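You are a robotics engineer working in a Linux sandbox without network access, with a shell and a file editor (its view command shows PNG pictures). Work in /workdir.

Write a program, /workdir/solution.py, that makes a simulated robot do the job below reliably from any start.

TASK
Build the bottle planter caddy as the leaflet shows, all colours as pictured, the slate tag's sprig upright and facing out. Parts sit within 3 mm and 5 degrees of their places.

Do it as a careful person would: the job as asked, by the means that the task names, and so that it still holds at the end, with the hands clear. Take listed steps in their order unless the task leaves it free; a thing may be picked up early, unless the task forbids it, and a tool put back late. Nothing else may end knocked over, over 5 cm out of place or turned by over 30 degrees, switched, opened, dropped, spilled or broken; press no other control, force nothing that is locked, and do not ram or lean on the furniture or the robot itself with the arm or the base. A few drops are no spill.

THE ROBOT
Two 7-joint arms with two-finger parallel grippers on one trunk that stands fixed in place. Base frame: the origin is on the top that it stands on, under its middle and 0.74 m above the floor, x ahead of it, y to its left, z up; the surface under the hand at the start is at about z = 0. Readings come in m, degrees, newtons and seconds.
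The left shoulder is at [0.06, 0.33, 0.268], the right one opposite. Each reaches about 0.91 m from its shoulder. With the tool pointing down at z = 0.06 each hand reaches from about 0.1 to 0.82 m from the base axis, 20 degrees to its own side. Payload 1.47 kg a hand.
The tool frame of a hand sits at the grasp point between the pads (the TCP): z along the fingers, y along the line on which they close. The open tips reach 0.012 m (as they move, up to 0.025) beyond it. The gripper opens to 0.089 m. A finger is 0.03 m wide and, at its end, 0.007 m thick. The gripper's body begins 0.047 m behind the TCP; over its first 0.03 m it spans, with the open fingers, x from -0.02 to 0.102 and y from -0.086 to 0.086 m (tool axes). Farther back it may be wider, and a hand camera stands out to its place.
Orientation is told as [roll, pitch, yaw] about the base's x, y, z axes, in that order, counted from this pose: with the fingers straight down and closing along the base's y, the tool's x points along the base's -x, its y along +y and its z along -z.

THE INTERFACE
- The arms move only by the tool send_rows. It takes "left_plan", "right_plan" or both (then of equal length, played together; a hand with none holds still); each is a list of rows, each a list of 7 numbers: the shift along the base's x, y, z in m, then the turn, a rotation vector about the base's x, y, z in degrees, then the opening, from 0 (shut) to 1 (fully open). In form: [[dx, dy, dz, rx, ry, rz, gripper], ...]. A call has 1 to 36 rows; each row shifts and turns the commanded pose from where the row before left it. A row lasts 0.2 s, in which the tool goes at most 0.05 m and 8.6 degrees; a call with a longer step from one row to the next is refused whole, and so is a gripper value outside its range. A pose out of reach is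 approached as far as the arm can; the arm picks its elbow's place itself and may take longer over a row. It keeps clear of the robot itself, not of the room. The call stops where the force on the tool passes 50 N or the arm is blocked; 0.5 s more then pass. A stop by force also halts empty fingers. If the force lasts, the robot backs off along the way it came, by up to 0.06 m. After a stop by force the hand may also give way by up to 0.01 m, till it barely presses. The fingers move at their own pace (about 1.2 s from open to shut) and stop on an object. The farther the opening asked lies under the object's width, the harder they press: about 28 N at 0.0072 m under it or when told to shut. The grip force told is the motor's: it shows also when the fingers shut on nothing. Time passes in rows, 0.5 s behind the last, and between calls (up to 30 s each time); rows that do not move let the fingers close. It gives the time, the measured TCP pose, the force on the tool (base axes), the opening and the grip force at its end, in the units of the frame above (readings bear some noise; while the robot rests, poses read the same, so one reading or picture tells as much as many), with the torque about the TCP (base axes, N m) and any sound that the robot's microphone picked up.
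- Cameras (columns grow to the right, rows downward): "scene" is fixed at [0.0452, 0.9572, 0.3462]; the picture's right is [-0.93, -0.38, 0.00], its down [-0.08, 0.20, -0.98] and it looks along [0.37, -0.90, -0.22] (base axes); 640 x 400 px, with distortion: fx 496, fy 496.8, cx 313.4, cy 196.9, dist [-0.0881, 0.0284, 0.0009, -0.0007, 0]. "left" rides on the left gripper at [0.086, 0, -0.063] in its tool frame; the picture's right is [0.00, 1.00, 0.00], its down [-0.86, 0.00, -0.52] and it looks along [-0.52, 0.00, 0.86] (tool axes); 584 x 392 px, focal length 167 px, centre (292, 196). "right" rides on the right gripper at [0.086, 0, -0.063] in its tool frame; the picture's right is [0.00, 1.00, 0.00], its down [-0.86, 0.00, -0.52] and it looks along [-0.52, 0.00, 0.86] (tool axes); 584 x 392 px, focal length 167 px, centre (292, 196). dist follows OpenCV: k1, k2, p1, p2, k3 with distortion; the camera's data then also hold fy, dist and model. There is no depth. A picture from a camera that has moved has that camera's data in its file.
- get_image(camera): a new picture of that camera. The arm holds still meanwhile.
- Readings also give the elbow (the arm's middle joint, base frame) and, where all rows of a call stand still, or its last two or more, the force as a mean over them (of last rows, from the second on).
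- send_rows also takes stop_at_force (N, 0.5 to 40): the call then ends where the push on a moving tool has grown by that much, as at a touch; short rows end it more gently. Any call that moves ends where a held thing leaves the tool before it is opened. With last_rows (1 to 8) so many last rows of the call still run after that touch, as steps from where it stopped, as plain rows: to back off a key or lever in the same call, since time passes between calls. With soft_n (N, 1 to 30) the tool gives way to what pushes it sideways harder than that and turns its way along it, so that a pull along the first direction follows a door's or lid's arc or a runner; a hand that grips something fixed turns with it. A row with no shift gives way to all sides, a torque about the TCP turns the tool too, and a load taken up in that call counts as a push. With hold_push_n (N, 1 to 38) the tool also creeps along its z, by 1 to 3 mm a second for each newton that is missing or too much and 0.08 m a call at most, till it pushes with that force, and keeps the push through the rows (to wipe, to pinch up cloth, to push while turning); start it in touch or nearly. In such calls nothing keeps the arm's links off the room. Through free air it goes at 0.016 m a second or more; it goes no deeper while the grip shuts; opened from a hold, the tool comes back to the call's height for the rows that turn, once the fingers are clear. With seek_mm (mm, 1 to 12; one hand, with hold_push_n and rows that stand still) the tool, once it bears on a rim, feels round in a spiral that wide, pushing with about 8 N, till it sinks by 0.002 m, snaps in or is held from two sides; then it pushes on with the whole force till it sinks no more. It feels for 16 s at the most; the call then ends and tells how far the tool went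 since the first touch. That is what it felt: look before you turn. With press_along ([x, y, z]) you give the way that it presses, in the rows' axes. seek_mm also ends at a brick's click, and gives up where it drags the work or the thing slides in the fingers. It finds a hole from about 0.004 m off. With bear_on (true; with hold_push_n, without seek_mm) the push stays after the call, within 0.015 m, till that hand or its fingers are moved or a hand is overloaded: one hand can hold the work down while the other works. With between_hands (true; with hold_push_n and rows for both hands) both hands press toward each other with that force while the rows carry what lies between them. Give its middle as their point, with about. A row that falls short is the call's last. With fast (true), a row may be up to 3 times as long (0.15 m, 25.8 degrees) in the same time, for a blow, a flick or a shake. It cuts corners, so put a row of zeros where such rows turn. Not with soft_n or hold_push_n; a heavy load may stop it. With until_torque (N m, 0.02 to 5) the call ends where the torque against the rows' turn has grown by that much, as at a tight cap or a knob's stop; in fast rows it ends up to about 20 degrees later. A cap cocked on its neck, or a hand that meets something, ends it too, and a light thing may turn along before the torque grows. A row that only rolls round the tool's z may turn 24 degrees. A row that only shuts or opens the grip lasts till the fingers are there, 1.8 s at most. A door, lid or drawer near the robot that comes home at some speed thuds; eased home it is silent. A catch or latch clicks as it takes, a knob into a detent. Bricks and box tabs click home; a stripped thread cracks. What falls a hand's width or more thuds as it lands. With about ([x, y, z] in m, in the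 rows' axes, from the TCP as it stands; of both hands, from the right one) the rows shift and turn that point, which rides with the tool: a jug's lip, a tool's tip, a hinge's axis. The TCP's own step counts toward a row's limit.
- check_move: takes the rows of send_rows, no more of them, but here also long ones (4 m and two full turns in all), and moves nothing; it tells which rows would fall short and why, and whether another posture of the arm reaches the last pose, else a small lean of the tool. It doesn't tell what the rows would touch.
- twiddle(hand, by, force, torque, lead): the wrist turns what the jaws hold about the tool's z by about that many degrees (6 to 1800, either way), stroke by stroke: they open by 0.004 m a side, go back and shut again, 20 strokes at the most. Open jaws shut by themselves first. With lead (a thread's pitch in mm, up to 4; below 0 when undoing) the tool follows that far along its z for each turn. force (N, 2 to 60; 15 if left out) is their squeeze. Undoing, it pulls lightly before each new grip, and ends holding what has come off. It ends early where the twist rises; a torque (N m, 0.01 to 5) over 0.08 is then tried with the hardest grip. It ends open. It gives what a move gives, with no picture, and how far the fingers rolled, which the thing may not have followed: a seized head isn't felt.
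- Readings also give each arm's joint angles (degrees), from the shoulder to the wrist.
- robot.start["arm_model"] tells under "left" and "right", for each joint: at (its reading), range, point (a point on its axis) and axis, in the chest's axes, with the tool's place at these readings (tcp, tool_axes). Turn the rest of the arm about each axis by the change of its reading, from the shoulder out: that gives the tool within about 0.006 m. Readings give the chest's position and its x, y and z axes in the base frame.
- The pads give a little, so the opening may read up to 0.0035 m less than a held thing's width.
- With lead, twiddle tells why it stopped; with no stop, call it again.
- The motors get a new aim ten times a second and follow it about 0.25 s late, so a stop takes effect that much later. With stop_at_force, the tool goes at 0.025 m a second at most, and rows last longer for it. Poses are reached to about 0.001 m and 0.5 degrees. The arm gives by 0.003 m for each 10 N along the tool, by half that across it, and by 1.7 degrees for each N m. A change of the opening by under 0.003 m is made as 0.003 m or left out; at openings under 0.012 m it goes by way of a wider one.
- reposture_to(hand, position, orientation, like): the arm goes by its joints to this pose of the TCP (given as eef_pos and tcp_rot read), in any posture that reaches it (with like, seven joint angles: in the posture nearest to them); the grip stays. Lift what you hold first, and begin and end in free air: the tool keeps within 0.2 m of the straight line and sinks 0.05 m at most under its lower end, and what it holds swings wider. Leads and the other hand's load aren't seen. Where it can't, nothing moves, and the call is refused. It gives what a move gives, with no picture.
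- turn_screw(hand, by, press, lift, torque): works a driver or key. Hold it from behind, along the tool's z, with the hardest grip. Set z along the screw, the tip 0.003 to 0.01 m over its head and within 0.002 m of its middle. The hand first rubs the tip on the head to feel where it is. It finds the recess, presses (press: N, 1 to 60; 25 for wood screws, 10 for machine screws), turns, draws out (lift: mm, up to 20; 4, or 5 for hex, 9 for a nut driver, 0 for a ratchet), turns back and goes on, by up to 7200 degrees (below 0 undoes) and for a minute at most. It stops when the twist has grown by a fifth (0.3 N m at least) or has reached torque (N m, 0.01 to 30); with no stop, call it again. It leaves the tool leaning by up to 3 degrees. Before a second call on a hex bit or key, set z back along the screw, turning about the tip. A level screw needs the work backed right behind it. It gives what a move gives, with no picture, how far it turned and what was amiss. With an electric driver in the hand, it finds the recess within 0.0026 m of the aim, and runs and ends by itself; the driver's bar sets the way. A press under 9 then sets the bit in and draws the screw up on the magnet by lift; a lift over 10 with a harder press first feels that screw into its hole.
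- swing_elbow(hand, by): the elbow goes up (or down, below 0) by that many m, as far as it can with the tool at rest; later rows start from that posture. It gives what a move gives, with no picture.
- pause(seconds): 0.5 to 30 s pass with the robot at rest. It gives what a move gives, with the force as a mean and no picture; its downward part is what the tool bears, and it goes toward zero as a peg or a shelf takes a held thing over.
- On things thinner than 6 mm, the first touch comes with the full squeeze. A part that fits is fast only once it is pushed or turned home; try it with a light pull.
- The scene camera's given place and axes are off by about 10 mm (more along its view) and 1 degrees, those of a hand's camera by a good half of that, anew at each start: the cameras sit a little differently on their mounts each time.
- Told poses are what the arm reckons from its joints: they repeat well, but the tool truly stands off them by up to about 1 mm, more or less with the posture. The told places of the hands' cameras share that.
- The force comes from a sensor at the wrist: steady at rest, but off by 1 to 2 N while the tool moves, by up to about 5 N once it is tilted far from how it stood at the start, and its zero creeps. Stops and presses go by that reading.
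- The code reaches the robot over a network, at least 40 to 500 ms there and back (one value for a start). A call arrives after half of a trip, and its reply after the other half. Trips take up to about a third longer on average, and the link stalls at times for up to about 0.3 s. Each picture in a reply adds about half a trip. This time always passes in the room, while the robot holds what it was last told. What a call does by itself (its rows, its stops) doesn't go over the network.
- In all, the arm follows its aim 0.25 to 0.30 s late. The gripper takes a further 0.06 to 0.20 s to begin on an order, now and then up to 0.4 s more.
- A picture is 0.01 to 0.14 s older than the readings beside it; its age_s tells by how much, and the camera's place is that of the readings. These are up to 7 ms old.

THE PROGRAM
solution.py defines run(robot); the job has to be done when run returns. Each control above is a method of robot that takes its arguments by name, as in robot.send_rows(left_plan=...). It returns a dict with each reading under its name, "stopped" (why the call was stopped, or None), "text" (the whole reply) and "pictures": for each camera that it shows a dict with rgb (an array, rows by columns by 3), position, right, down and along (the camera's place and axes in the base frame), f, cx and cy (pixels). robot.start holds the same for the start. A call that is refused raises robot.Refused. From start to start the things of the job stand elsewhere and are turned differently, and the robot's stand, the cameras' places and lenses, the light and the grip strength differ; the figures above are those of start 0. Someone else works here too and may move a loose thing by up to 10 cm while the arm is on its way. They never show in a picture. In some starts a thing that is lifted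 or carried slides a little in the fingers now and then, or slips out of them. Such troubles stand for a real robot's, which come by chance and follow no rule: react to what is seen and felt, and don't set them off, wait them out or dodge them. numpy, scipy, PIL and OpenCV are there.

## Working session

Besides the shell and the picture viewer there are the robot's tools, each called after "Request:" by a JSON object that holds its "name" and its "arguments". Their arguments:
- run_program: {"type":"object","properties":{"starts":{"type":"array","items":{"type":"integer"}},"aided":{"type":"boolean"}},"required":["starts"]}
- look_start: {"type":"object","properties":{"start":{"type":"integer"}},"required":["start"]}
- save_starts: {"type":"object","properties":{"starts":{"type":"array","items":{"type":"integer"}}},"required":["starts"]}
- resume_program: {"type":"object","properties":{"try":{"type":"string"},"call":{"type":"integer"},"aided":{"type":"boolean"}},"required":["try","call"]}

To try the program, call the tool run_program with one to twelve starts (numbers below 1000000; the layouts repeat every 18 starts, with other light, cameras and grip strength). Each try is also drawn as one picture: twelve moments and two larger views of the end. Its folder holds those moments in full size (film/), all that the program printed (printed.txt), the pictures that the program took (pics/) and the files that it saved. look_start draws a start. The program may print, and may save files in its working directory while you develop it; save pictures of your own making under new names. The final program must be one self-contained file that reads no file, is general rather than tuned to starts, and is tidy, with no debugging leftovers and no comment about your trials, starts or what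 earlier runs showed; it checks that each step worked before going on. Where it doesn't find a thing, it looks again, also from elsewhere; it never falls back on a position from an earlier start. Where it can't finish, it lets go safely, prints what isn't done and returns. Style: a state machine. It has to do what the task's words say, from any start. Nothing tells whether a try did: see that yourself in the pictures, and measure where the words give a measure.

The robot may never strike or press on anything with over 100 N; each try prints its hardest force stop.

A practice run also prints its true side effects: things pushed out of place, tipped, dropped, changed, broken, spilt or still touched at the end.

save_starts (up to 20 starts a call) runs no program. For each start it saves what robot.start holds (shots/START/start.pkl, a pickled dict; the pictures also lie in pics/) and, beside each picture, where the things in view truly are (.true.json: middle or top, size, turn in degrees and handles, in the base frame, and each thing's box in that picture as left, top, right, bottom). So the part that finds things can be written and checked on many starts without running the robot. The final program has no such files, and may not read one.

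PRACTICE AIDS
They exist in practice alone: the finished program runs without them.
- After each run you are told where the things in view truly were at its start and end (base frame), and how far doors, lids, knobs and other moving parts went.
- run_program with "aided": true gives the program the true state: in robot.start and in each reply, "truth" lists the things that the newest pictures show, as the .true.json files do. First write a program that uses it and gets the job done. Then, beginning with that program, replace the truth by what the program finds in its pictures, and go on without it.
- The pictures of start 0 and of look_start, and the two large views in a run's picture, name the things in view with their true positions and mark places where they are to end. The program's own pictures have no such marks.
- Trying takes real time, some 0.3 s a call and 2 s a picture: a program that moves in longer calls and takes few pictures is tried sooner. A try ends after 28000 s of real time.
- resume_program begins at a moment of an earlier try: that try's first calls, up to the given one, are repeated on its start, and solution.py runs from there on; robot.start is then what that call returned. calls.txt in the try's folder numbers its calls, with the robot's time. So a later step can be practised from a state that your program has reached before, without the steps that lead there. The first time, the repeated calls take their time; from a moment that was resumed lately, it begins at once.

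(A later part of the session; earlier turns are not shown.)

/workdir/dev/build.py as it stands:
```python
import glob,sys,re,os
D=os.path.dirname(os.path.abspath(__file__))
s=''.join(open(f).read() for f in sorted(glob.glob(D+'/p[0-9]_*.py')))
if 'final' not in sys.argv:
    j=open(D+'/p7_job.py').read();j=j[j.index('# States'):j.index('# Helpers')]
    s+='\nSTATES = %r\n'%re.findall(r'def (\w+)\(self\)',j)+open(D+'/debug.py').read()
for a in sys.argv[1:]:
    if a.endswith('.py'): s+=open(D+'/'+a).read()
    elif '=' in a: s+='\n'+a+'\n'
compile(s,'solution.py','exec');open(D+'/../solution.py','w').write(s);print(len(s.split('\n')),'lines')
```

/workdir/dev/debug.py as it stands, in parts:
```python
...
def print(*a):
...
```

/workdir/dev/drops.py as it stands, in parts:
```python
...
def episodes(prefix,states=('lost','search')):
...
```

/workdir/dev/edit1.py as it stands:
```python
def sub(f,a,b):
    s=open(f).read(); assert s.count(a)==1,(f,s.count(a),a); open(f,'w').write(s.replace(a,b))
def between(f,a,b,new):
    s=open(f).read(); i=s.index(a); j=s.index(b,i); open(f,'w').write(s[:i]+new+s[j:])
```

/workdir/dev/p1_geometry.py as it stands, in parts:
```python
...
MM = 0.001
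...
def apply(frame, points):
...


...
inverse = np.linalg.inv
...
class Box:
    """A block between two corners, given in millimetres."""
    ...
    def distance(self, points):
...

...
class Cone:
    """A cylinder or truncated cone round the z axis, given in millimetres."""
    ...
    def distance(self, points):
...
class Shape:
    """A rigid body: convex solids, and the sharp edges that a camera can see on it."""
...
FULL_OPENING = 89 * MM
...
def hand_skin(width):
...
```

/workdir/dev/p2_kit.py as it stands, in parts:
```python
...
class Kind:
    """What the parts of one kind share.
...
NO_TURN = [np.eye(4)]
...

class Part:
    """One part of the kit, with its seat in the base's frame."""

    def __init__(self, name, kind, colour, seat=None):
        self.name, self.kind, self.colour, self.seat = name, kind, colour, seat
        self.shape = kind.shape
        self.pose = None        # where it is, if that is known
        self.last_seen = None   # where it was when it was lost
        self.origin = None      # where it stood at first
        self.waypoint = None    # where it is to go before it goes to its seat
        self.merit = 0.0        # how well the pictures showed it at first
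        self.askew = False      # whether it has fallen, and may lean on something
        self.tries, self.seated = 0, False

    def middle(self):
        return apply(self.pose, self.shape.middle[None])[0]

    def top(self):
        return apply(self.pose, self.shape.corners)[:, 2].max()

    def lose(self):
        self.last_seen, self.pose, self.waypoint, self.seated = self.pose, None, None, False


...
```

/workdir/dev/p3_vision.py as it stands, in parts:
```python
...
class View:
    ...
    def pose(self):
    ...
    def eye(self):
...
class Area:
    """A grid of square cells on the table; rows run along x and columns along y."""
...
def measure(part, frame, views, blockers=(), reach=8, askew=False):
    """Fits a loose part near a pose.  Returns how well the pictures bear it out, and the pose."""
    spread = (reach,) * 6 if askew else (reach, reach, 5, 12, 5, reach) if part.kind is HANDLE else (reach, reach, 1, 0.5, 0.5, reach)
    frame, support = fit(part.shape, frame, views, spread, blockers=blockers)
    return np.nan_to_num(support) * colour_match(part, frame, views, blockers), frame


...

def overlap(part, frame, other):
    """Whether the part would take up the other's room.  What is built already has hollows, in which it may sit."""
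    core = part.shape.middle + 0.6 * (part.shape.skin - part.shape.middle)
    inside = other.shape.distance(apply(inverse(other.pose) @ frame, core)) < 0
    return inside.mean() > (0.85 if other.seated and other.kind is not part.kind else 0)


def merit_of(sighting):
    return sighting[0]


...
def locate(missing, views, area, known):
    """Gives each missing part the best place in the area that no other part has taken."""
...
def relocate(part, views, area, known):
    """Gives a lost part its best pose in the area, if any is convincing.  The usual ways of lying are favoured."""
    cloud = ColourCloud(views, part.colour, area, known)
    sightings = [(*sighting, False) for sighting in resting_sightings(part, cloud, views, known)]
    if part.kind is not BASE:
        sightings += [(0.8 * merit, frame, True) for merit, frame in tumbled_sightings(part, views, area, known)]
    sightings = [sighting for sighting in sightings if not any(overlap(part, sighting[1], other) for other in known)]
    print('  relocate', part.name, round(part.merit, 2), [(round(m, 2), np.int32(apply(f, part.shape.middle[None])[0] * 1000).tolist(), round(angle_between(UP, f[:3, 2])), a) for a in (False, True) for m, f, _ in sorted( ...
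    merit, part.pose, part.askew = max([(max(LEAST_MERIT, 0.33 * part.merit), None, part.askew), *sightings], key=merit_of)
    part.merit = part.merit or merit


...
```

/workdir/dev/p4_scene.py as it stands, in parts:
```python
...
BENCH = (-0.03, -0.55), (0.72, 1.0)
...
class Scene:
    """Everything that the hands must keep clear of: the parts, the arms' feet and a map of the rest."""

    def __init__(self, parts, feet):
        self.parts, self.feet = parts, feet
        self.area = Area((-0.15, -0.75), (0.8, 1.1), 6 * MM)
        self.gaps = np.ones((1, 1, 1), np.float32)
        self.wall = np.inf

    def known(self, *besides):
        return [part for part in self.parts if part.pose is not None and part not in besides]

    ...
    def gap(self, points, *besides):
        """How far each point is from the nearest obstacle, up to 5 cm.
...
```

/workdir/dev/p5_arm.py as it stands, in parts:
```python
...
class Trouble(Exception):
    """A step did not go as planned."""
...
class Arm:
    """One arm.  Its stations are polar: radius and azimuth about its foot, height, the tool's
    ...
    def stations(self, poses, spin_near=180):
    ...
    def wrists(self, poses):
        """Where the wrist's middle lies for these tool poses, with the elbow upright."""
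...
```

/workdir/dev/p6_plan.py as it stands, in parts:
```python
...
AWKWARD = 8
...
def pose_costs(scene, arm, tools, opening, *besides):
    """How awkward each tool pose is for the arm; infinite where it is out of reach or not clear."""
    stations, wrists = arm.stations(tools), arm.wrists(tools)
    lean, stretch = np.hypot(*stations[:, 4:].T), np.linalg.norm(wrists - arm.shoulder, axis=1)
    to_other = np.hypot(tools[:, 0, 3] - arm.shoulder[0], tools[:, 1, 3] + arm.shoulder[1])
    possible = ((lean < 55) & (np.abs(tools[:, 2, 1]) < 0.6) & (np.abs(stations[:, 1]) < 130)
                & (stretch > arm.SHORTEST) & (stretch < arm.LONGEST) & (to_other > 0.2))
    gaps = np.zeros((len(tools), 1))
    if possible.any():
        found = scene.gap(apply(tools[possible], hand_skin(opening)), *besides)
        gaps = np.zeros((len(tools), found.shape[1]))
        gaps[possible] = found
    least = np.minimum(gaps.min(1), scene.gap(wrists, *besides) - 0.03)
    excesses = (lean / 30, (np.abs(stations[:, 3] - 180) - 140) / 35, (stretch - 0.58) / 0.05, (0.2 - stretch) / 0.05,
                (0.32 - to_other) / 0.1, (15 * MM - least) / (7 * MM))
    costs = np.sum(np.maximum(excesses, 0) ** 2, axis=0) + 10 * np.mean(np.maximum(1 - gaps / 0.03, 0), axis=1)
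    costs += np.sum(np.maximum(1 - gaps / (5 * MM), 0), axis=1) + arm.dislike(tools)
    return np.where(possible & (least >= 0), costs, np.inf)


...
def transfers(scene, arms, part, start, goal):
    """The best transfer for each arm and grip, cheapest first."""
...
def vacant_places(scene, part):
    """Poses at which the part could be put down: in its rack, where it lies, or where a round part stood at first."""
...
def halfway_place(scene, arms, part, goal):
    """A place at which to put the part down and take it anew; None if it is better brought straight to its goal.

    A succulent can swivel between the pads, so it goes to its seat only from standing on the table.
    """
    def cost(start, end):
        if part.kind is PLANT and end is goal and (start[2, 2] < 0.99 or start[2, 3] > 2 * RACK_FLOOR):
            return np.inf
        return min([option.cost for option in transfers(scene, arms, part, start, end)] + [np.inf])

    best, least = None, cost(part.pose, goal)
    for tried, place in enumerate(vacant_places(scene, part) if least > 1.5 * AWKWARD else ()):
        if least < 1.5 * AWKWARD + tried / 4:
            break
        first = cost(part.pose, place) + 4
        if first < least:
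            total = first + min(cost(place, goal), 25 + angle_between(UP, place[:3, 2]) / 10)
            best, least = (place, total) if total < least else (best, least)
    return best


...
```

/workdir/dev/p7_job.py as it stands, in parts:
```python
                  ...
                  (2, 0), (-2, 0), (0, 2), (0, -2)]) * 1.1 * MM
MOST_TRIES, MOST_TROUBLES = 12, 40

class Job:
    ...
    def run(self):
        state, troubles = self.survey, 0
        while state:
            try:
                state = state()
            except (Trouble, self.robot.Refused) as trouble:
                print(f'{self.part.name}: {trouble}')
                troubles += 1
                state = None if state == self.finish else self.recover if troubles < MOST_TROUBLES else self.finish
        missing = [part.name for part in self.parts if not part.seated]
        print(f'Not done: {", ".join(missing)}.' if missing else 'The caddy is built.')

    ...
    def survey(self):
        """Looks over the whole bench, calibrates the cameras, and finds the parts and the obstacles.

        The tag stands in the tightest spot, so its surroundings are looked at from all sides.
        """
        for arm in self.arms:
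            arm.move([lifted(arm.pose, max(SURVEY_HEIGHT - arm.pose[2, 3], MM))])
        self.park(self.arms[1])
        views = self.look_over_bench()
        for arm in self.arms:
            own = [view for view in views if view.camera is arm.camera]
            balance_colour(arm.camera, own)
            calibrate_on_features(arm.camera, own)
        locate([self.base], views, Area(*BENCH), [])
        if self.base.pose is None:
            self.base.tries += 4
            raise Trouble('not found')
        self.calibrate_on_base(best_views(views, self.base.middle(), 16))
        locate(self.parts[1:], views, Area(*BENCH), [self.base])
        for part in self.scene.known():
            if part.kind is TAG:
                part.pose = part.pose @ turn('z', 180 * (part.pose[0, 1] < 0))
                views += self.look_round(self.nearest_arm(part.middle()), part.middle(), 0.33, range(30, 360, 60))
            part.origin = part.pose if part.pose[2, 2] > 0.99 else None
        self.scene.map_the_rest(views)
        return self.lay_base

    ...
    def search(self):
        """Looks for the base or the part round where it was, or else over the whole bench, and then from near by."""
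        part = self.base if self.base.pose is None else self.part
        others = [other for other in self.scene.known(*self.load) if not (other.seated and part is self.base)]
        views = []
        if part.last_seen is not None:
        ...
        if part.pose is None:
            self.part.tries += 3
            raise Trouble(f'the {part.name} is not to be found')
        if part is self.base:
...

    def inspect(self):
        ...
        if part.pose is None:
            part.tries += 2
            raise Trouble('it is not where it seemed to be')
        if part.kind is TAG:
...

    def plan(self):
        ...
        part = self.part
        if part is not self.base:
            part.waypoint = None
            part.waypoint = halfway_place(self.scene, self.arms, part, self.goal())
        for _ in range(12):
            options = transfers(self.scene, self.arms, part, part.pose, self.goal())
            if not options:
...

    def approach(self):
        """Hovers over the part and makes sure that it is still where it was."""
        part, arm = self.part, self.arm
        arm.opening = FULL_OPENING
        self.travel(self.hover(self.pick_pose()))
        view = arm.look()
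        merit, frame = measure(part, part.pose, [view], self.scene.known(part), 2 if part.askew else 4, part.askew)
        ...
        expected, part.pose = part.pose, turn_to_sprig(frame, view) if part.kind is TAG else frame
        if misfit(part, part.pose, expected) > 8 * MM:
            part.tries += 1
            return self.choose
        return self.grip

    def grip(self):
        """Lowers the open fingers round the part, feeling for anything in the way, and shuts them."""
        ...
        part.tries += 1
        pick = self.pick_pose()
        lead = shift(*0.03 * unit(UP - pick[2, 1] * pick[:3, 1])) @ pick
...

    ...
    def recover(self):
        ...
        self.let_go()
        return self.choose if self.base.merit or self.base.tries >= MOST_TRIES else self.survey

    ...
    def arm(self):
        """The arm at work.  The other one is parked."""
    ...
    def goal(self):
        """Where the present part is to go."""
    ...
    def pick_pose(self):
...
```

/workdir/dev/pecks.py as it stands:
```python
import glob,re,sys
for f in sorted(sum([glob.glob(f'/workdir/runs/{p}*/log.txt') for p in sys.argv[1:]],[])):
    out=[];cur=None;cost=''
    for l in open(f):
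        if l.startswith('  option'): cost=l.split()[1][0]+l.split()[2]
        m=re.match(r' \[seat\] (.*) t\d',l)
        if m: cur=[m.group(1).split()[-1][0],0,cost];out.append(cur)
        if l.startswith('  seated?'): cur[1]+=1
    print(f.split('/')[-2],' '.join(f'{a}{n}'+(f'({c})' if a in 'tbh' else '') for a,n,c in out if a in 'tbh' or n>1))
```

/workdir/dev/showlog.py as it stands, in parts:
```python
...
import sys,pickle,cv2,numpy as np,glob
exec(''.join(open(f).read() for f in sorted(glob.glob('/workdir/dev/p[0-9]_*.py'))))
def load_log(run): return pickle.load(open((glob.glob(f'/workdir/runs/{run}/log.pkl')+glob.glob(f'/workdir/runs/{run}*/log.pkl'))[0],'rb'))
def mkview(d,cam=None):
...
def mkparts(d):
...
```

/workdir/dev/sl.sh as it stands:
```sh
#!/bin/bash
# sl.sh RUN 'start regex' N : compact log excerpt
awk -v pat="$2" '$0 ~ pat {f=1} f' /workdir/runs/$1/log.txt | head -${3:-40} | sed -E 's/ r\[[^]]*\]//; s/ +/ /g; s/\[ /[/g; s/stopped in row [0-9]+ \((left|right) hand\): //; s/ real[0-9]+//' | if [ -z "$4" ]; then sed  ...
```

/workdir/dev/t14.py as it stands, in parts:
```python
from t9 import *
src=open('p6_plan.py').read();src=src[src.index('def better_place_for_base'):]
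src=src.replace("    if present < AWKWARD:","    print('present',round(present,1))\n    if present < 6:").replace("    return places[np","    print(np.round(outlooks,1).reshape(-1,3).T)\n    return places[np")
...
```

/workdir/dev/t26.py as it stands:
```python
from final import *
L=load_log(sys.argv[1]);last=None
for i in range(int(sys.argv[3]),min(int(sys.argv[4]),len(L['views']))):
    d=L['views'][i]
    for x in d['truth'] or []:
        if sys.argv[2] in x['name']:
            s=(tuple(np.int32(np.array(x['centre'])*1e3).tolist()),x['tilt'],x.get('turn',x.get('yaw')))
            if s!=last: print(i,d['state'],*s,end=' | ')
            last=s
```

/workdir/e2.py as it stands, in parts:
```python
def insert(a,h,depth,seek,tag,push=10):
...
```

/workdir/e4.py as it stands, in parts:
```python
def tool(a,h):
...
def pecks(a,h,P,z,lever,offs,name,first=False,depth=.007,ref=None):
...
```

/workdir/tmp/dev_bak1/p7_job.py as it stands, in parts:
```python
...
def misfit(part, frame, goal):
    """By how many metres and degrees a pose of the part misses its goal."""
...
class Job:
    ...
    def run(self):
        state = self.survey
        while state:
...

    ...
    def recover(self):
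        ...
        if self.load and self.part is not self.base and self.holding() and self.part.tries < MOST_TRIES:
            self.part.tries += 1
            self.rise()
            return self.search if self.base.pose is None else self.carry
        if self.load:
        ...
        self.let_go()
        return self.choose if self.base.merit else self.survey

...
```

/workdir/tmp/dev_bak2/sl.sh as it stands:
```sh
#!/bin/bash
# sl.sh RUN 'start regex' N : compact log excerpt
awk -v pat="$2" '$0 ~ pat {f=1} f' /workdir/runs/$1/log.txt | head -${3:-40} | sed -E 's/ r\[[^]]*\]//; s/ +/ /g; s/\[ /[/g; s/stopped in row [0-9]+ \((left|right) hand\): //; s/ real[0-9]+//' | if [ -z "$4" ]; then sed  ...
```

```bash
cd /workdir/dev; cat > /tmp/ed.py <<'EOF'
import sys; sys.path.insert(0,'/workdir/dev')
from edit1 import *
sub('p2_kit.py','''

class Part:''','''TRUNK = Kind('trunk', Shape([Cone(0, 46, 90, 46), Box((-110, -32, 85), (72, 32, 108)), Box((-70, -20, 108), (15, 20, 400))]),
             [], [], NO_TURN, [])


class Part:''')
sub('p4_scene.py',"""the parts, the arms' feet and a map of the rest.""","""the parts, the robot's trunk and feet, and a map of the rest.""")
sub('p4_scene.py',"""        self.wall = np.inf
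""","""        self.wall = np.inf
        self.trunk = Part('trunk', TRUNK, None)
        self.trunk.pose = np.eye(4)
""")
sub('p4_scene.py',"for part in self.parts if part.pose is not None and part not in besides]","for part in (*self.parts, self.trunk) if part.pose is not None and part not in besides]")
f='p3_vision.py'
sub(f,'''Returns how well the pictures bear it out, and the pose."""
''','''Returns how well the pictures bear it out, and the pose."""
    blockers = [other for other in blockers if not (other.seated and depths(part, frame, other).max() > 2 * MM)]
''')
between(f,"def overlap(","def merit_of",'''def depths(part, frame, other, scale=1.0):
    """How deep the points on the part's surface lie within the other's outline, with the part shrunk to a scale."""
    points = part.shape.middle + scale * (part.shape.skin - part.shape.middle)
    return -other.shape.distance(apply(inverse(other.pose) @ frame, points))


def overlap(part, frame, other):
    """Whether the part would take up the other's room.  What is built already has hollows, in which it may sit."""
    return np.mean(depths(part, frame, other, 0.6) > 0) > (0.85 if other.seated and other.kind is not part.kind else 0)


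''')
f='p6_plan.py'
sub(f,"if least > 1.5 * AWKWARD else ()","if least > 3 * AWKWARD else ()")
sub(f,"""    gaps = np.zeros((len(tools), 1))
    if possible.any():
        found = scene.gap(apply(tools[possible], hand_skin(opening)), *besides)
        gaps = np.zeros((len(tools), found.shape[1]))
        gaps[possible] = found
""","""    points = apply(tools, hand_skin(opening))
    gaps = np.zeros(points.shape[:2])
    gaps[possible] = scene.gap(points[possible], *besides)
""")
sub(f,"(0.32 - to_other) / 0.1, (15 * MM - least) / (7 * MM))","(0.32 - to_other) / 0.1, (15 * MM - least) / (7 * MM), (points[..., 0].max(1) + 0.04 - scene.wall) / (8 * MM))")
f='p7_job.py'
sub(f,"locate([self.base], views, Area(*BENCH), [])","locate([self.base], views, Area(*BENCH), self.scene.known())")
sub(f,"locate(self.parts[1:], views, Area(*BENCH), [self.base])\n        for part in self.scene.known():","locate(self.parts[1:], views, Area(*BENCH), self.scene.known())\n        for part in self.scene.known(self.scene.trunk):")
EOF
python3 /tmp/ed.py; cat > rp.py <<'EOF'
"""offline planner at a logged view"""
from final import *
import time
class R: pass
def setup(run,i):
    L=load_log(run);d=L['views'][i];d0=[d for d in L['views'] if d['state']=='lay_base'][0]
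    r=R();r.start=L['start'];arms=[Arm(r,'left'),Arm(r,'right')];P=mkparts(d);sc=Scene(P,[a.shoulder[:2] for a in arms]);sc.gaps=np.float32(L['gaps']);sc.wall=L['wall']
    if d['hand']=='right': arms.reverse()
    for p,T in zip(P,d0['poses']): p.origin=T if T is not None and T[2,2]>.99 else None
    return L,arms,P,sc,P[d['part']]
def opt(t,s,e): return t.arm.name[0],round(t.cost,1),round(t.grip.opening*1e3),t.arm.stations(np.array([s@t.taken@t.grip.tool,e@t.placed@t.grip.tool])).dot(np.diag([1e3,1,1e3,1,1,1])).round().astype(int).tolist()
if __name__=='__main__':
    L,arms,P,sc,p=setup(sys.argv[1],int(sys.argv[2]));goal=P[0].pose@p.seat;print(p.name,p.middle()*1e3,p.pose[:3,2].round(2).tolist())
    for t in transfers(sc,arms,p,p.pose,goal)[:4]: print('direct',*opt(t,p.pose,goal))
    t0=time.time();V=vacant_places(sc,p);print(len(V),'places',time.time()-t0)
    for pl in [v for v in V if v[2,2]>.99][:4]: print(pl[:3,3]*1e3,[opt(t,p.pose,pl) for t in transfers(sc,arms,p,p.pose,pl)[:1]])
    t0=time.time();h=halfway_place(sc,arms,p,goal);print('halfway',None if h is None else (h[:3,3]*1e3,h[2,2]),time.time()-t0)
EOF
grep -A8 -E 'approach. (yellow succulent t(1790|2097)|amber neck t1090)' ../runs/021_start21/log.txt | grep view
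```

```text
    #532 view 131
    #854 view 192
    #980 view 228
```

```bash
cd /workdir/dev; python3 rp.py 021_start21 192; python3 rp.py 021_start21 228; python3 rp.py 021_start21 131;  W=200 ./sl.sh 021_start21 'plan. amber neck t832' 14
```

```text
yellow succulent [ 396.  -133.9   23. ] [-0.01, -0.99, 0.16]
65 places 0.19229960441589355
[ 396.  -133.9    0. ] []
[ 395.9 -136.1    0. ] []
[ 588.3 -212.2    0. ] []
[143.7 -52.3   0. ] []
halfway (array([338.5, 278.8,  18.7]), np.float64(0.17364817766693041)) 35.261677980422974
yellow succulent [385.9 247.9  23.1] [0.95, -0.26, 0.18]
62 places 0.19797396659851074
[385.9 247.9   0. ] []
[359.3 257.9   0. ] []
[481.9 358.1   0. ] []
[207.5 292.    0. ] []
halfway (array([354.3, 481.5,  18.7]), np.float64(0.17364817766693041)) 28.290087699890137
amber neck [148.4  90.2  20.8] [0.07, 0.96, 0.29]
direct r 8.8 70 [[461, 79, 40, 187, -3, 23], [419, 58, 107, 204, 20, -46]]
direct r 9.2 61 [[461, 79, 40, 187, -3, 23], [419, 58, 107, 204, 20, -46]]
direct r 9.3 70 [[463, 79, 39, 7, -4, 33], [422, 58, 108, 44, 28, -29]]
direct r 9.5 70 [[463, 79, 39, 187, -4, 33], [420, 58, 108, 193, 9, -39]]
43 places 0.10965657234191895
[148.4  90.2   0. ] [('r', np.float64(5.9), 70, [[461, 79, 40, 187, -3, 23], [423, 77, 76, 223, 34, -37]])]
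[147.7 202.7   0. ] [('l', np.float64(7.8), 70, [[228, -66, 40, 156, -18, -17], [163, -57, 76, 157, 20, 46]])]
[359.3 257.9   0. ] [('r', np.float64(5.2), 70, [[461, 79, 40, 187, -3, 23], [651, 63, 76, 187, 6, -50]])]
[234.  455.7   0. ] [('r', np.float64(6.4), 70, [[461, 79, 40, 187, -3, 23], [796, 77, 76, 203, 19, -46]])]
halfway None 0.5893893241882324
 [plan] amber neck t832
 #406 t844 l n7 d[0. 0. 249.3] g89 -> p[163.5 106.5 379.9] w88.8 F[-0.5 0.1 -0.1] 
 #407 t849 l n18 d[-78.2 512.2 0.1] g89 -> p[86. 618.5 379.9] w88.8 F[-0.5 0. -0.1] 
 #408 reposture_to l -> p[85.8 618.5 379.5] 
 #409 reposture_to l -> p[86. 618.4 379.5] 
 #410 reposture_to l -> p[86.3 618.2 379.5] 
 #411 t857 l n4 d[10.3 130. 0.5] g89 -> p[96.5 748.6 379.8] w88.8 F[-0.2 -0.2 -0.3] 
 #412 reposture_to l -> p[96.6 748.9 379.1] 
 #413 t861 r n4 d[-11.6 130.5 0. ] g89 -> p[86.4 -618.8 379.9] w88.8 F[0. -0.8 -0.8] 
 #414 check right hand would fal(row 9: the arm would meet the other arm; short by 0.112 m and 0.0 degrees; another posture of the arm reaches the last pose)
 #415 check right hand would fal(row 9: the arm would meet the other arm; short by 0.104 m and 0.0 degrees; no clear posture reaches the last pose from here; it does with the tool turned by [1.0, 12.0
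 #416 check right hand would fal(row 9: the arm would meet the other arm; short by 0.113 m and 0.0 degrees; no clear posture reaches the last pose from here; it does with the tool turned by [3.0, 14.0
 #417 check right hand would fal(row 10: the arm would meet the other arm; short by 0.065 m and 0.0 degrees; another posture of the arm reaches the last pose)
 #418 check right hand would fal(row 9: the arm would meet the other arm; short by 0.109 m and 0.0 degrees; another posture of the arm reaches the last pose)
```

```bash
cd /workdir/dev; cat > /tmp/ed.py <<'EOF'
import sys; sys.path.insert(0,'/workdir/dev')
from edit1 import *
f='p6_plan.py'
sub(f,"""    to_other = np.hypot(tools[:, 0, 3] - arm.shoulder[0], tools[:, 1, 3] + arm.shoulder[1])
""","""    to_other = np.minimum(*(np.hypot(x - arm.shoulder[0], y + arm.shoulder[1]) for x, y, _ in (tools[:, :3, 3].T, wrists.T)))
""")
sub(f,"& (to_other > 0.2))","& (to_other > 0.18))")
f='p7_job.py'
sub(f,"""        if part is not self.base:
            part.waypoint = None
            part.waypoint = halfway_place(self.scene, self.arms, part, self.goal())
        for _ in range(12):
""","""        for attempt in range(24):
            if attempt % 6 == 0 and part is not self.base:
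                part.waypoint = None
                part.waypoint = halfway_place(self.scene, self.arms, part, self.goal())
""")
sub('p3_vision.py',"[(round(m, 2), np.int32","[(round(float(m), 2), np.int32")
EOF
python3 /tmp/ed.py; cat > rl.py <<'EOF'
"""offline relocate on logged episodes: rl.py PREFIX state [indices]"""
from drops import *
import time
for n,(run,L,idx,k,P,x) in enumerate(episodes(sys.argv[1],(sys.argv[2],))):
    if len(sys.argv)>3 and str(n) not in sys.argv[3:]: continue
    p=P[k];V=[mkview(L['views'][i]) for i in idx];sc=Scene(P,[])
    if x is None: continue
    print(n,run,idx[0],p.name,'true',np.int32(np.array(x['centre'])*1e3).tolist(),x['tilt'],end=' ')
    c,r=(p.middle()[:2],p.shape.size+.06) if sys.argv[2]=='inspect' else (np.mean([v.tool[:2,3] for v in V],0),.4)
    t0=time.time();relocate(p,V,Area(c-r,c+r),sc.known(p))
    if p.pose is None or np.linalg.norm(p.middle()-x['centre'])>.005: print('   ^^^ BAD')
EOF
python3 rl.py 021 search 0 6 42 51 52 48 49; python3 drops.py 021 >/dev/null; python3 rl.py 021_start23 inspect
```

```text
0 021_start18 73 amber neck true [305, 78, 102] 72   relocate amber neck 0.43 [(0.03, [271, 58, 52], 0, False), (0.23, [304, 77, 101], 73, True)]
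6 021_start19 124 green succulent true [301, 96, 111] 7   relocate green succulent 0.41 [(0.26, [303, 98, 108], 9, True)]
42 021_start20 59 blue cup true [281, -10, 59] 20   relocate blue cup 0.31 [(0.07, [306, -364, 35], 0, False), (0.19, [283, 0, 60], 3, True)]
   ^^^ BAD
48 021_start21 174 yellow succulent true [544, -360, 24] 81   relocate yellow succulent 0.3 [(0.04, [699, -238, 30], 0, False), (0.24, [545, -358, 22], 69, True)]
49 021_start21 216 yellow succulent true [387, 248, 24] 81   relocate yellow succulent 0.3 [(0.05, [393, 247, 29], 0, False), (0.25, [385, 248, 25], 65, True)]
51 021_start23 105 blue neck true [452, 343, 21] 75   relocate blue neck 0.6 [(0.27, [450, 337, 20], 74, False), (0.42, [453, 344, 20], 76, True)]
52 021_start23 117 blue neck true [452, 343, 21] 75   relocate blue neck 0.6 [(0.59, [452, 344, 20], 75, False), (0.47, [452, 343, 20], 75, True)]
0 021_start23 91 amber neck true [349, 251, 74] 0   relocate amber neck 0.48 [(0.11, [350, 253, 51], 0, False), (0.23, [347, 250, 75], 1, True)]
1 021_start23 111 blue neck true [452, 343, 21] 75   relocate blue neck 0.6 [(0.56, [452, 342, 21], 74, False), (0.45, [452, 343, 21], 74, True)]
```

```bash
cd /workdir/dev; cat > /tmp/ed.py <<'EOF'
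import sys; sys.path.insert(0,'/workdir/dev')
from edit1 import *
f='p7_job.py'
sub(f,"MOST_TRIES, MOST_TROUBLES = 12, 40","MOST_TRIES = 20")
sub(f,"state, troubles = self.survey, 0","state = self.survey")
sub(f,"""                troubles += 1
                state = None if state == self.finish else self.recover if troubles < MOST_TROUBLES else self.finish
""","""                self.part.tries += 1
                state = None if state == self.finish else self.recover if self.part.tries < MOST_TRIES else self.finish
""")
sub(f,"self.base.tries += 4","self.base.tries += 6")
sub(f,"self.part.tries += 3","self.part.tries += 5")
sub(f,"""            part.tries += 2
            raise Trouble('it is not where it seemed""","""            raise Trouble('it is not where it seemed""")
sub(f,"""        part, arm = self.part, self.arm
        arm.opening = FULL_OPENING
""","""        part, arm = self.part, self.arm
        part.tries += 1
        arm.opening = FULL_OPENING
""")
sub(f,"""        if misfit(part, part.pose, expected) > 8 * MM:
            part.tries += 1
            return self.choose
        return self.grip
""","""        return self.choose if misfit(part, part.pose, expected) > 8 * MM else self.grip
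""")
sub(f,"""        part.tries += 1
        pick = self.pick_pose()""","""        pick = self.pick_pose()""")
sub(f,"return self.choose if self.base.merit or self.base.tries >= MOST_TRIES else self.survey","return self.choose if self.base.merit else self.survey")
EOF
python3 /tmp/ed.py; python3 build.py xdrop.py 'MOST_DROPS=4' 'DROPS={1:.2,2:.2,3:.2,4:.2,5:.2,6:.2,7:.3,8:.3,9:.3,10:.7,11:.7,12:.7,13:.9}'
```

```text
1894 lines
```

Request:
{"name": "run_program", "arguments": {"starts": [22,24,25,31,34], "aided": true}}

```text
start 22: the program ran to its end; ended at 1016 s after 519 calls; force stops 0; side effects: cd foot amber broken; picture: runs/022_start22/film.png
truly, at the start (base frame, m): caddy base middle [0.187, 0.519, 0.017], turned 147.0 degrees; green bottle cup middle [0.381, 0.718, 0.035], turned -71.0 degrees; green bottle neck middle [0.504, 0.845, 0.04], turned -58.0 degrees; green succulent middle [0.532, 0.153, 0.031], turned -23.0 degrees; amber bottle cup middle [0.415, 0.904, 0.035], turned 40.0 degrees; amber bottle neck middle [0.224, 0.805, 0.04], turned -170.0 degrees; purple succulent middle [0.248, 0.33, 0.031], turned -53.0 degrees; blue bottle cup middle [0.135, 0.705, 0.035], turned -75.0 degrees; blue bottle neck middle [0.33, 0.91, 0.04], turned 103.0 degrees; yellow succulent middle [0.2, 0.19, 0.031], turned 104.0 degrees; end board middle [0.36, 0.219, 0.115], turned 3.0 degrees; end board middle [0.429, 0.223, 0.115], turned 3.0 degrees; handle bar middle [0.418, 0.436, 0.019], turned -78.0 degrees; engraved slate tag middle [0.29, 0.216, 0.037], turned -87.0 degrees; red lantern pane middle [0.442, 0.092, 0.071], turned -90.0 degrees; green lantern pane middle [0.392, 0.092, 0.071], turned -90.0 degrees
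truly, at the end (base frame, m): caddy base middle [0.187, 0.519, 0.017], turned 147.0 degrees; green bottle neck middle [0.54, 0.848, 0.021], turned -83.0 degrees; green succulent middle [0.532, 0.153, 0.031], turned -23.0 degrees; amber bottle cup middle [-8.984, 7.025, -60.748], turned 134.0 degrees; amber bottle neck middle [0.224, 0.805, 0.04], turned -170.0 degrees; blue bottle cup middle [0.135, 0.705, 0.035], turned -75.0 degrees; blue bottle neck middle [0.33, 0.91, 0.04], turned 103.0 degrees; yellow succulent middle [0.2, 0.19, 0.031], turned 104.0 degrees; end board middle [0.36, 0.219, 0.115], turned 3.0 degrees; end board middle [0.429, 0.223, 0.115], turned 3.0 degrees; handle bar middle [0.418, 0.436, 0.019], turned -78.0 degrees; engraved slate tag middle [0.29, 0.216, 0.037], turned -87.0 degrees
amber cup: the left hand did not arrive (the held thing left the tool)
amber cup: the amber cup is not to be found
amber cup: the amber cup is not to be found
amber cup: the amber cup is not to be found
Not done: amber cup, blue cup, green neck, amber neck, blue neck, green succulent, purple succulent, yellow succulent, slate tag, left end board, right end board, handle.
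sim 1016.1 MB 758 cpu 183 real 833 views 160

start 24: the program ran to its end; ended at 2605 s after 1403 calls; force stops 0; side effects: cd end0 is still touched; picture: runs/022_start24/film.png
truly, at the start (base frame, m): caddy base middle [0.221, 0.543, 0.017], turned -12.0 degrees; green bottle cup middle [0.315, 0.702, 0.035], turned 94.0 degrees; green bottle neck middle [0.358, 0.91, 0.04], turned -139.0 degrees; green succulent middle [0.11, 0.166, 0.031], turned -91.0 degrees; amber bottle cup middle [0.465, 0.729, 0.035], turned -97.0 degrees; amber bottle neck middle [0.154, 0.836, 0.04], turned 179.0 degrees; purple succulent middle [0.243, 0.379, 0.031], turned -136.0 degrees; blue bottle cup middle [0.116, 0.681, 0.035], turned 29.0 degrees; blue bottle neck middle [0.454, 0.9, 0.04], turned -131.0 degrees; yellow succulent middle [0.342, 0.328, 0.031], turned -70.0 degrees; end board middle [0.365, 0.2, 0.115], turned 0.0 degrees; end board middle [0.435, 0.2, 0.115], turned 0.0 degrees; handle bar middle [0.428, 0.515, 0.019], turned -81.0 degrees; engraved slate tag middle [0.295, 0.2, 0.037], turned -90.0 degrees; green lantern pane middle [0.392, 0.092, 0.071], turned -90.0 degrees; blue lantern pane middle [0.342, 0.092, 0.071], turned -90.0 degrees
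truly, at the end (base frame, m): caddy base middle [0.231, 0.588, 0.017], turned 3.0 degrees; green bottle cup middle [0.16, 0.594, 0.049], turned 107.0 degrees; green bottle neck middle [0.16, 0.594, 0.071], turned -140.0 degrees; green succulent middle [0.159, 0.592, 0.11], turned 70.0 degrees; amber bottle cup middle [0.23, 0.596, 0.049], turned -64.0 degrees; amber bottle neck middle [0.23, 0.596, 0.072], turned 153.0 degrees; purple succulent middle [0.231, 0.593, 0.111], turned -74.0 degrees; blue bottle cup middle [0.301, 0.6, 0.049], turned -47.0 degrees; blue bottle neck middle [0.301, 0.6, 0.071], turned -137.0 degrees; yellow succulent middle [0.298, 0.6, 0.11], turned -69.0 degrees; end board middle [0.084, 0.439, 0.117], turned 15.0 degrees; end board middle [0.109, 0.582, 0.117], turned 3.0 degrees; handle bar middle [0.428, 0.515, 0.019], turned -81.0 degrees; engraved slate tag middle [0.233, 0.549, 0.039], turned 3.0 degrees; bottle neck rack middle [0.28, 0.793, 0.017], turned -92.0 degrees; end board rack middle [0.062, 0.491, 0.033], turned -80.0 degrees
green succulent: the left hand did not arrive (the held thing left the tool)
purple succulent: the left hand did not arrive (the held thing left the tool)
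yellow succulent: the fingers shut to 0.038 m
yellow succulent: it is not where it was
left end board: no clear way
left end board: no clear way
left end board: no clear way
left end board: no clear way
left end board: the left hand did not arrive (the held thing left the tool)
left end board: no clear way
left end board: no clear way
left end board: no clear way
left end board: it does not go in
right end board: it is not where it was
right end board: no grip serves to fetch it and set it down
right end board: no grip serves to fetch it and set it down
right end board: no grip serves to fetch it and set it down
right end board: no grip serves to fetch it and set it down
right end board: no grip serves to fetch it and set it down
right end board: no grip serves to fetch it and set it down
Not done: right end board, handle.
sim 2604.8 MB 602 cpu 728 real 3066 views 333

start 25: the program ran to its end; ended at 716 s after 384 calls; force stops 0; side effects: none; picture: runs/022_start25/film.png
truly, at the start (base frame, m): caddy base middle [0.31, 0.21, 0.017], turned -90.0 degrees; green bottle cup middle [0.172, 0.197, 0.035], turned 32.0 degrees; green bottle neck middle [0.25, 0.632, 0.04], turned 147.0 degrees; green succulent middle [0.442, 0.001, 0.031], turned -60.0 degrees; amber bottle cup middle [0.366, 0.405, 0.035], turned -75.0 degrees; amber bottle neck middle [0.527, 0.509, 0.04], turned -159.0 degrees; purple succulent middle [0.537, -0.119, 0.031], turned -153.0 degrees; blue bottle cup middle [0.265, 0.443, 0.035], turned -160.0 degrees; blue bottle neck middle [0.181, 0.384, 0.04], turned -4.0 degrees; yellow succulent middle [0.343, 0.005, 0.031], turned 41.0 degrees; end board middle [0.365, -0.1, 0.115], turned 0.0 degrees; end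 board middle [0.435, -0.1, 0.115], turned 0.0 degrees; handle bar middle [0.445, 0.2, 0.019], turned -87.0 degrees; engraved slate tag middle [0.295, -0.1, 0.037], turned -90.0 degrees; green lantern pane middle [0.392, -0.208, 0.071], turned -90.0 degrees; blue lantern pane middle [0.342, -0.208, 0.071], turned -90.0 degrees
truly, at the end (base frame, m): caddy base middle [0.31, 0.21, 0.017], turned -90.0 degrees; green bottle cup middle [0.318, 0.28, 0.049], turned 74.0 degrees; green bottle neck middle [0.25, 0.632, 0.04], turned 147.0 degrees; green succulent middle [0.442, 0.001, 0.031], turned -60.0 degrees; amber bottle cup middle [0.296, 0.4, 0.027], turned -61.0 degrees; amber bottle neck middle [0.527, 0.509, 0.04], turned -159.0 degrees; purple succulent middle [0.537, -0.119, 0.031], turned -153.0 degrees; blue bottle cup middle [0.264, 0.444, 0.035], turned -160.0 degrees; blue bottle neck middle [0.181, 0.384, 0.04], turned -4.0 degrees; yellow succulent middle [0.343, 0.005, 0.031], turned 41.0 degrees; end board middle [0.365, -0.1, 0.115], turned 0.0 degrees; end board middle [0.435, -0.1, 0.115], turned 0.0 degrees; handle bar middle [0.445, 0.2, 0.019], turned -87.0 degrees; engraved slate tag middle [0.295, -0.1, 0.037], turned -90.0 degrees; grooved post middle [0.392, -0.62, 0.075], turned -90.0 degrees
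truly, parts that move: door lever turns from 0 (shut) to 40 (open) degrees: -0 at the start, -0 to -0 on the way, -0 at the end
amber cup: the left hand did not arrive (the held thing left the tool)
amber cup: no grip serves to fetch it and set it down
amber cup: no grip serves to fetch it and set it down
amber cup: no grip serves to fetch it and set it down
amber cup: no grip serves to fetch it and set it down
amber cup: no grip serves to fetch it and set it down
amber cup: no grip serves to fetch it and set it down
Not done: amber cup, blue cup, green neck, amber neck, blue neck, green succulent, purple succulent, yellow succulent, slate tag, left end board, right end board, handle.
sim 716.2 MB 597 cpu 254 real 727 views 125

start 31: the program ran to its end; ended at 1804 s after 955 calls; force stops 0; side effects: none; picture: runs/022_start31/film.png
truly, at the start (base frame, m): caddy base middle [0.297, 0.207, 0.017], turned -93.0 degrees; green bottle cup middle [0.567, 0.582, 0.035], turned -33.0 degrees; green bottle neck middle [0.452, 0.44, 0.04], turned 63.0 degrees; amber bottle cup middle [0.347, 0.596, 0.035], turned -84.0 degrees; amber bottle neck middle [0.364, 0.425, 0.04], turned -139.0 degrees; purple succulent middle [0.181, 0.166, 0.031], turned -165.0 degrees; blue bottle cup middle [0.115, 0.431, 0.035], turned -4.0 degrees; yellow succulent middle [0.144, 0.09, 0.031], turned -92.0 degrees; end board middle [0.381, -0.083, 0.115], turned 4.0 degrees; end board middle [0.451, -0.079, 0.115], turned 4.0 degrees; handle bar middle [0.442, 0.131, 0.018], turned -68.0 degrees; engraved slate tag middle [0.311, -0.088, 0.037], turned -86.0 degrees; bottle neck rack middle [0.365, 0.52, 0.017], turned -90.0 degrees; red lantern pane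 middle [0.442, -0.208, 0.071], turned -90.0 degrees; planter leaflet middle [0.631, 0.17, 0.133], turned -90.0 degrees; green lantern pane middle [0.392, -0.208, 0.071], turned -90.0 degrees
truly, at the end (base frame, m): caddy base middle [0.297, 0.207, 0.017], turned -93.0 degrees; green bottle cup middle [0.309, 0.277, 0.049], turned -75.0 degrees; green bottle neck middle [0.308, 0.278, 0.071], turned -7.0 degrees; green succulent middle [0.308, 0.277, 0.111], turned 109.0 degrees; amber bottle cup middle [0.306, 0.207, 0.049], turned -149.0 degrees; amber bottle neck middle [0.306, 0.207, 0.071], turned 98.0 degrees; purple succulent middle [0.305, 0.207, 0.111], turned -158.0 degrees; blue bottle cup middle [0.302, 0.136, 0.049], turned 38.0 degrees; blue bottle neck middle [0.302, 0.136, 0.071], turned 86.0 degrees; yellow succulent middle [0.302, 0.136, 0.111], turned -65.0 degrees; end board middle [0.381, -0.083, 0.115], turned 4.0 degrees; end board middle [0.451, -0.079, 0.115], turned 4.0 degrees; handle bar middle [0.442, 0.131, 0.018], turned -68.0 degrees; engraved slate tag middle [0.258, 0.208, 0.039], turned -93.0 degrees; handle rest middle [0.421, 0.22, 0.006], turned -81.0 degrees; end board rack middle [0.381, -0.083, 0.015], turned -86.0 degrees
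truly, parts that move: door lever turns from 0 (shut) to 40 (open) degrees: -0 at the start, -0 to -0 on the way, -0 at the end
amber cup: the left hand did not arrive (the held thing left the tool)
blue cup: the left hand did not arrive (the held thing left the tool)
blue cup: the left hand did not arrive (stopped in row 9 (left hand): the held thing left the tool; the commanded pose is now the measured one)
blue cup: the left hand did not arrive (stopped in row 9 (left hand): the held thing left the tool; the commanded pose is now the measured one)
green neck: it is not where it was
amber neck: it is not where it was
amber neck: the fingers met something on their way down
amber neck: the fingers met something on their way down
amber neck: the fingers met something on their way down
amber neck: the fingers met something on their way down
amber neck: the fingers met something on their way down
amber neck: the left hand did not arrive (the held thing left the tool)
slate tag: the left hand did not arrive (the held thing left the tool)
left end board: the right hand did not arrive (out of reach)
left end board: the right hand did not arrive (out of reach)
left end board: the right hand did not arrive (out of reach)
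left end board: the right hand did not arrive (out of reach)
left end board: the right hand did not arrive (out of reach)
left end board: the right hand did not arrive (out of reach)
left end board: the right hand did not arrive (out of reach)
left end board: the right hand did not arrive (out of reach)
left end board: the right hand did not arrive (out of reach)
left end board: the right hand did not arrive (out of reach)
left end board: the right hand did not arrive (out of reach)
left end board: the right hand did not arrive (out of reach)
left end board: the right hand did not arrive (out of reach)
left end board: the right hand did not arrive (out of reach)
left end board: the right hand did not arrive (out of reach)
left end board: the right hand did not arrive (out of reach)
left end board: the right hand did not arrive (out of reach)
left end board: the right hand did not arrive (out of reach)
left end board: the right hand did not arrive (out of reach)
left end board: the right hand did not arrive (out of reach)
left end board: the right hand did not arrive (out of reach)
Not done: left end board, right end board, handle.
sim 1803.9 MB 600 cpu 371 real 1526 views 248

start 34: the program ran to its end; ended at 1514 s after 855 calls; force stops 0; side effects: none; picture: runs/022_start34/film.png
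truly, at the start (base frame, m): caddy base middle [0.201, 0.487, 0.017], turned -21.0 degrees; green bottle cup middle [0.063, 0.643, 0.035], turned -172.0 degrees; green bottle neck middle [0.549, 0.792, 0.04], turned 113.0 degrees; green succulent middle [0.401, 0.299, 0.031], turned -119.0 degrees; amber bottle cup middle [0.444, 0.715, 0.035], turned -89.0 degrees; amber bottle neck middle [0.275, 0.836, 0.04], turned -178.0 degrees; purple succulent middle [0.225, 0.299, 0.031], turned 24.0 degrees; blue bottle cup middle [0.212, 0.672, 0.035], turned 19.0 degrees; blue bottle neck middle [0.399, 0.899, 0.04], turned -158.0 degrees; yellow succulent middle [0.161, 0.144, 0.031], turned -32.0 degrees; end board middle [0.365, 0.2, 0.115], turned 0.0 degrees; end board middle [0.435, 0.2, 0.115], turned 0.0 degrees; handle bar middle [0.408, 0.511, 0.019], turned 89.0 degrees; engraved slate tag middle [0.295, 0.2, 0.037], turned -90.0 degrees; green lantern pane middle [0.392, 0.092, 0.071], turned -90.0 degrees; blue lantern pane middle [0.342, 0.092, 0.071], turned -90.0 degrees
truly, at the end (base frame, m): caddy base middle [0.217, 0.529, 0.017], turned 5.0 degrees; green bottle cup middle [0.147, 0.531, 0.049], turned -133.0 degrees; green bottle neck middle [0.147, 0.531, 0.072], turned 173.0 degrees; green succulent middle [0.147, 0.531, 0.111], turned -33.0 degrees; amber bottle cup middle [0.217, 0.537, 0.049], turned -86.0 degrees; amber bottle neck middle [0.217, 0.537, 0.071], turned -154.0 degrees; purple succulent middle [0.216, 0.537, 0.111], turned 18.0 degrees; blue bottle cup middle [0.287, 0.544, 0.049], turned -5.0 degrees; blue bottle neck middle [0.287, 0.544, 0.071], turned -163.0 degrees; yellow succulent middle [0.286, 0.544, 0.111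], turned 148.0 degrees; end board middle [0.339, 0.54, 0.117], turned 5.0 degrees; end board middle [0.096, 0.518, 0.117], turned -174.0 degrees; handle bar middle [0.218, 0.53, 0.207], turned -175.0 degrees
green neck: the left hand did not arrive (the held thing left the tool)
green neck: the fingers met something on their way down
amber neck: the left hand did not arrive (the held thing left the tool)
slate tag: the left hand did not arrive (the held thing left the tool)
slate tag: the left hand did not arrive (stopped in row 10 (left hand): the held thing left the tool; the commanded pose is now the measured one)
right end board: the left hand did not arrive (the held thing left the tool)
right end board: the left hand did not arrive (stopped in row 2 (left hand): the held thing left the tool; the commanded pose is now the measured one)
The caddy is built.
sim 1513.8 MB 601 cpu 254 real 1333 views 205
```

```bash
cd /workdir/dev; W=150 ./sl.sh 022_start24 'plan. left end board' 150 | grep -vE 'view|check every|choose|reposture' | head -70
```

```text
 [plan] left end board t1346
 option left 2.7 open 0.019 [[398.0, -19.0, 188.0, 109.0, 10.0, 3.0], [258.0, 79.0, 188.0, 194.0, -2.0, 10.0]]
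 [approach] left end board t1346
 #736 t1349 l n5 d[-0. 0. 164.5] g89 -> p[233.1 536.8 303.1] w88.8 F[-0.2 0.9 -0.1] 
 #737 t1352 l n11 d[202.9 -337.9 -0.2] g89 -> p[436.4 198.6 302.8] w88.8 F[-0.2 0.5 0. ] 
 #739 t1355 l n2 d[-0.7 -0.2 -39.6] g89 -> p[435.2 198.3 262.7] w88.8 F[-0.1 0.7 -0.4] 
 seen left end board 0.58 0.54 [0.3 -1. -0.7]
 [grip] left end board t1355
 #741 t1356 l n3 d[-0. -0.4 -10. ] g19 -> p[435.4 198.4 252.8] w19.2 F[-0.3 0.7 0. ] 
 #742 t1361 l n17 d[0. -0.5 -65.6] g19 F5 -> p[435.9 197.1 186.4] w19.2 F[-0.3 0.5 -0.1] 
 #743 t1362 l n1 d[-0.3 0.5 0.5] g19 F5 -> p[435. 197.5 187.8] w19.2 F[-0.5 0.7 -0.2] 
 #744 t1363 l n1 d[0. 0. 0.] g0 -> p[434.7 197.7 187.8] w12.0 F[-0.9 0.8 0.3] 
 #746 t1366 l n9 d[0. 0. 88.9] g0 -> p[435. 197.6 277.5] w12.0 F[-0.2 0.8 -0.7] 
 [carry] left end board t1366
left end board: no clear way
 [recover] left end board t1366
 #747 t1368 l n4 d[0. 0. 35.] g0 -> p[435.2 197.6 311.7] w12.0 F[-0.3 0.8 -1. ] 
 [carry] left end board t1368
left end board: no clear way
 [recover] left end board t1368
 #748 t1370 l n4 d[0. 0. 35.] g0 -> p[435.4 197.8 346.1] w12.0 F[-0.2 0.7 -0.5] 
 [carry] left end board t1370
left end board: no clear way
 [recover] left end board t1370
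 #749 t1372 l n4 d[0. 0. 35.] g0 -> p[435.2 197.7 380.9] w12.0 F[-0.2 0.6 -0.7] 
 [carry] left end board t1372
left end board: no clear way
 [recover] left end board t1372
 #750 t1373 l n4 d[0. 0. 35.] g0 -> p[434.7 197.5 416.4] w12.0 F[-0.6 0.7 -1. ] 
 [carry] left end board t1373
 #752 t1375 l n2 d[0. -0. 40.] g0 -> p[435.1 197.7 456.6] w12.0 F[-0.1 0.7 -0.8] 
 #753 t1376 l n1 d[0.4 -1. -0.2] g0 -> p[435.9 197.4 455.7] w12.0 F[-0.4 0.7 -0.8] 
 #754 t1378 l n7 d[-0.4 -0.7 -179. ] g23 -> p[435.1 195.8 277.3] w23.2 F[0. 0.7 -0.1] 
 #755 t1380 l n3 d[0. 0. 0.] g23 -> p[435.1 195.8 277.3] w23.2 F[-0.1 0.8 -0.2] 
 #756 t1382 l n1 d[0. 0. 0.] g0 -> p[435.1 195.8 277.3] w0.0 F[-0.1 0.8 -0.1] 
 DROP left end board [0.435, 0.196, 0.277]
left end board: the left hand did not arrive (the held thing left the tool)
 [recover] left end board t1382
 #757 t1383 l n1 d[0. 0. 0.] g21 -> p[435.1 195.8 277.2] w20.8 F[0. 0.7 -0.3] 
 #758 t1384 l n2 d[0. 0. 10.] g21 -> p[435.3 195.9 287.7] w20.8 F[-0.5 0.6 -0.2] 
 [search] left end board t1384
 #759 t1386 l n1 d[-0. 0. 12.3] g89 -> p[435.2 196.2 299.9] w88.8 F[-0.4 0.6 0.1] 
 #760 t1389 l n12 d[-49. -6.2 0.1] g89 -> p[386.2 190. 299.4] w88.8 F[-0.3 0.7 -0.2] 
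 #762 t1392 l n9 d[32.7 -37.8 0.6] g89 -> p[418.9 151.7 300.3] w88.8 F[-0.5 0.6 0.1] 
 #764 t1395 l n9 d[49.1 9.9 -0. ] g89 -> p[468.5 161.4 299.9] w88.8 F[-0.5 0.4 -0.1] 
 #766 t1398 l n9 d[15.9 47.4 0.1] g89 -> p[484.2 209.1 300.3] w88.8 F[-0.5 0.6 -0.1] 
 #768 t1401 l n9 d[-32.5 37.5 0. ] g89 -> p[451.4 246.5 300. ] w88.8 F[-0.5 0.5 0. ] 
 #770 t1404 l n9 d[-48.8 -9.3 0. ] g89 -> p[402.6 237.4 300. ] w88.8 F[0. 0.8 -0.4] 
 relocate left end board 0.54 [(0.2, [452, 202, 113], 1, False), (0.45, [447, 201, 113], 7, True)]
 [inspect] left end board t1404
 #772 t1432 l n1 d[0. 0. 10.] g89 -> p[403.2 237.6 310.2] w88.8 F[-0.3 0.8 -0.4] 
 #773 t1433 l n1 d[17.3 -6.2 -0.2] g89 -> p[420.3 231. 310. ] w88.8 F[-0.4 0.8 0. ] 
 #776 t1437 l n9 d[39.7 8.9 -0. ] g89 -> p[460.5 239.9 310.2] w88.8 F[0. 0.5 -0.3] 
 #778 t1440 l n9 d[25.8 -30.3 -0. ] g89 -> p[485.6 209.2 309.2] w88.8 F[-0.5 0.8 -0.4] 
 #780 t1443 l n9 d[-11.9 -37.6 -0. ] g89 -> p[473.6 171.6 309.9] w88.8 F[-0.4 0.6 -0.2] 
 #781 t1444 l n3 d[0.1 0. -99.9] g89 -> p[473.5 171.6 209.2] w88.8 F[-0.2 0.7 -0.3] 
 #783 t1446 l n2 d[0. 0. 40.8] g89 -> p[473.4 171.9 250.5] w88.8 F[-0.7 0.6 -0.7] 
 #784 t1448 l n9 d[-38.9 -8.4 -0.5] g89 -> p[435. 164. 249.8] w88.8 F[-0.1 0.5 -0.2] 
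 #786 t1450 l n2 d[-0. 0. 60.2] g89 -> p[434.9 164.1 310.4] w88.8 F[-0.2 0.5 -0.4] 
 #787 t1453 l n9 d[-27. 29.3 -0.4] g89 -> p[408. 193.3 309.9] w88.8 F[-0.2 0.4 -0.1] 
 relocate left end board 0.54 [(0.22, [455, 202, 113], 2, False), (0.39, [446, 201, 113], 7, True)]
 [plan] left end board t1453
 option left 3.8 open 0.028 [[419.0, -19.0, 183.0, 287.0, 26.0, 16.0], [263.0, 79.0, 187.0, 14.0, -7.0, 29.0]]
 [approach] left end board t1453
 #791 t1488 l n36 d[46.6 0.6 0. ] g89 -> p[454.9 193.3 309.7] w88.8 F[-0.1 1.1 0. ] 
 #792 t1489 l n1 d[1.3 0.1 -0. ] g89 -> p[455.8 193.4 310.2] w88.8 F[-0.1 1.2 0.2] 
 #793 t1490 l n2 d[0.1 0.5 -42.1] g89 -> p[456.4 194.2 268.1] w88.8 F[-0.2 1. 0.3] 
 seen left end board 0.48 0.54 [1.9 1. -1. ]
 [grip] left end board t1490
 #795 t1492 l n3 d[3.4 -0.5 -10. ] g28 -> p[459.8 193.9 257.9] w27.6 F[0. 1.1 0.1] 
```

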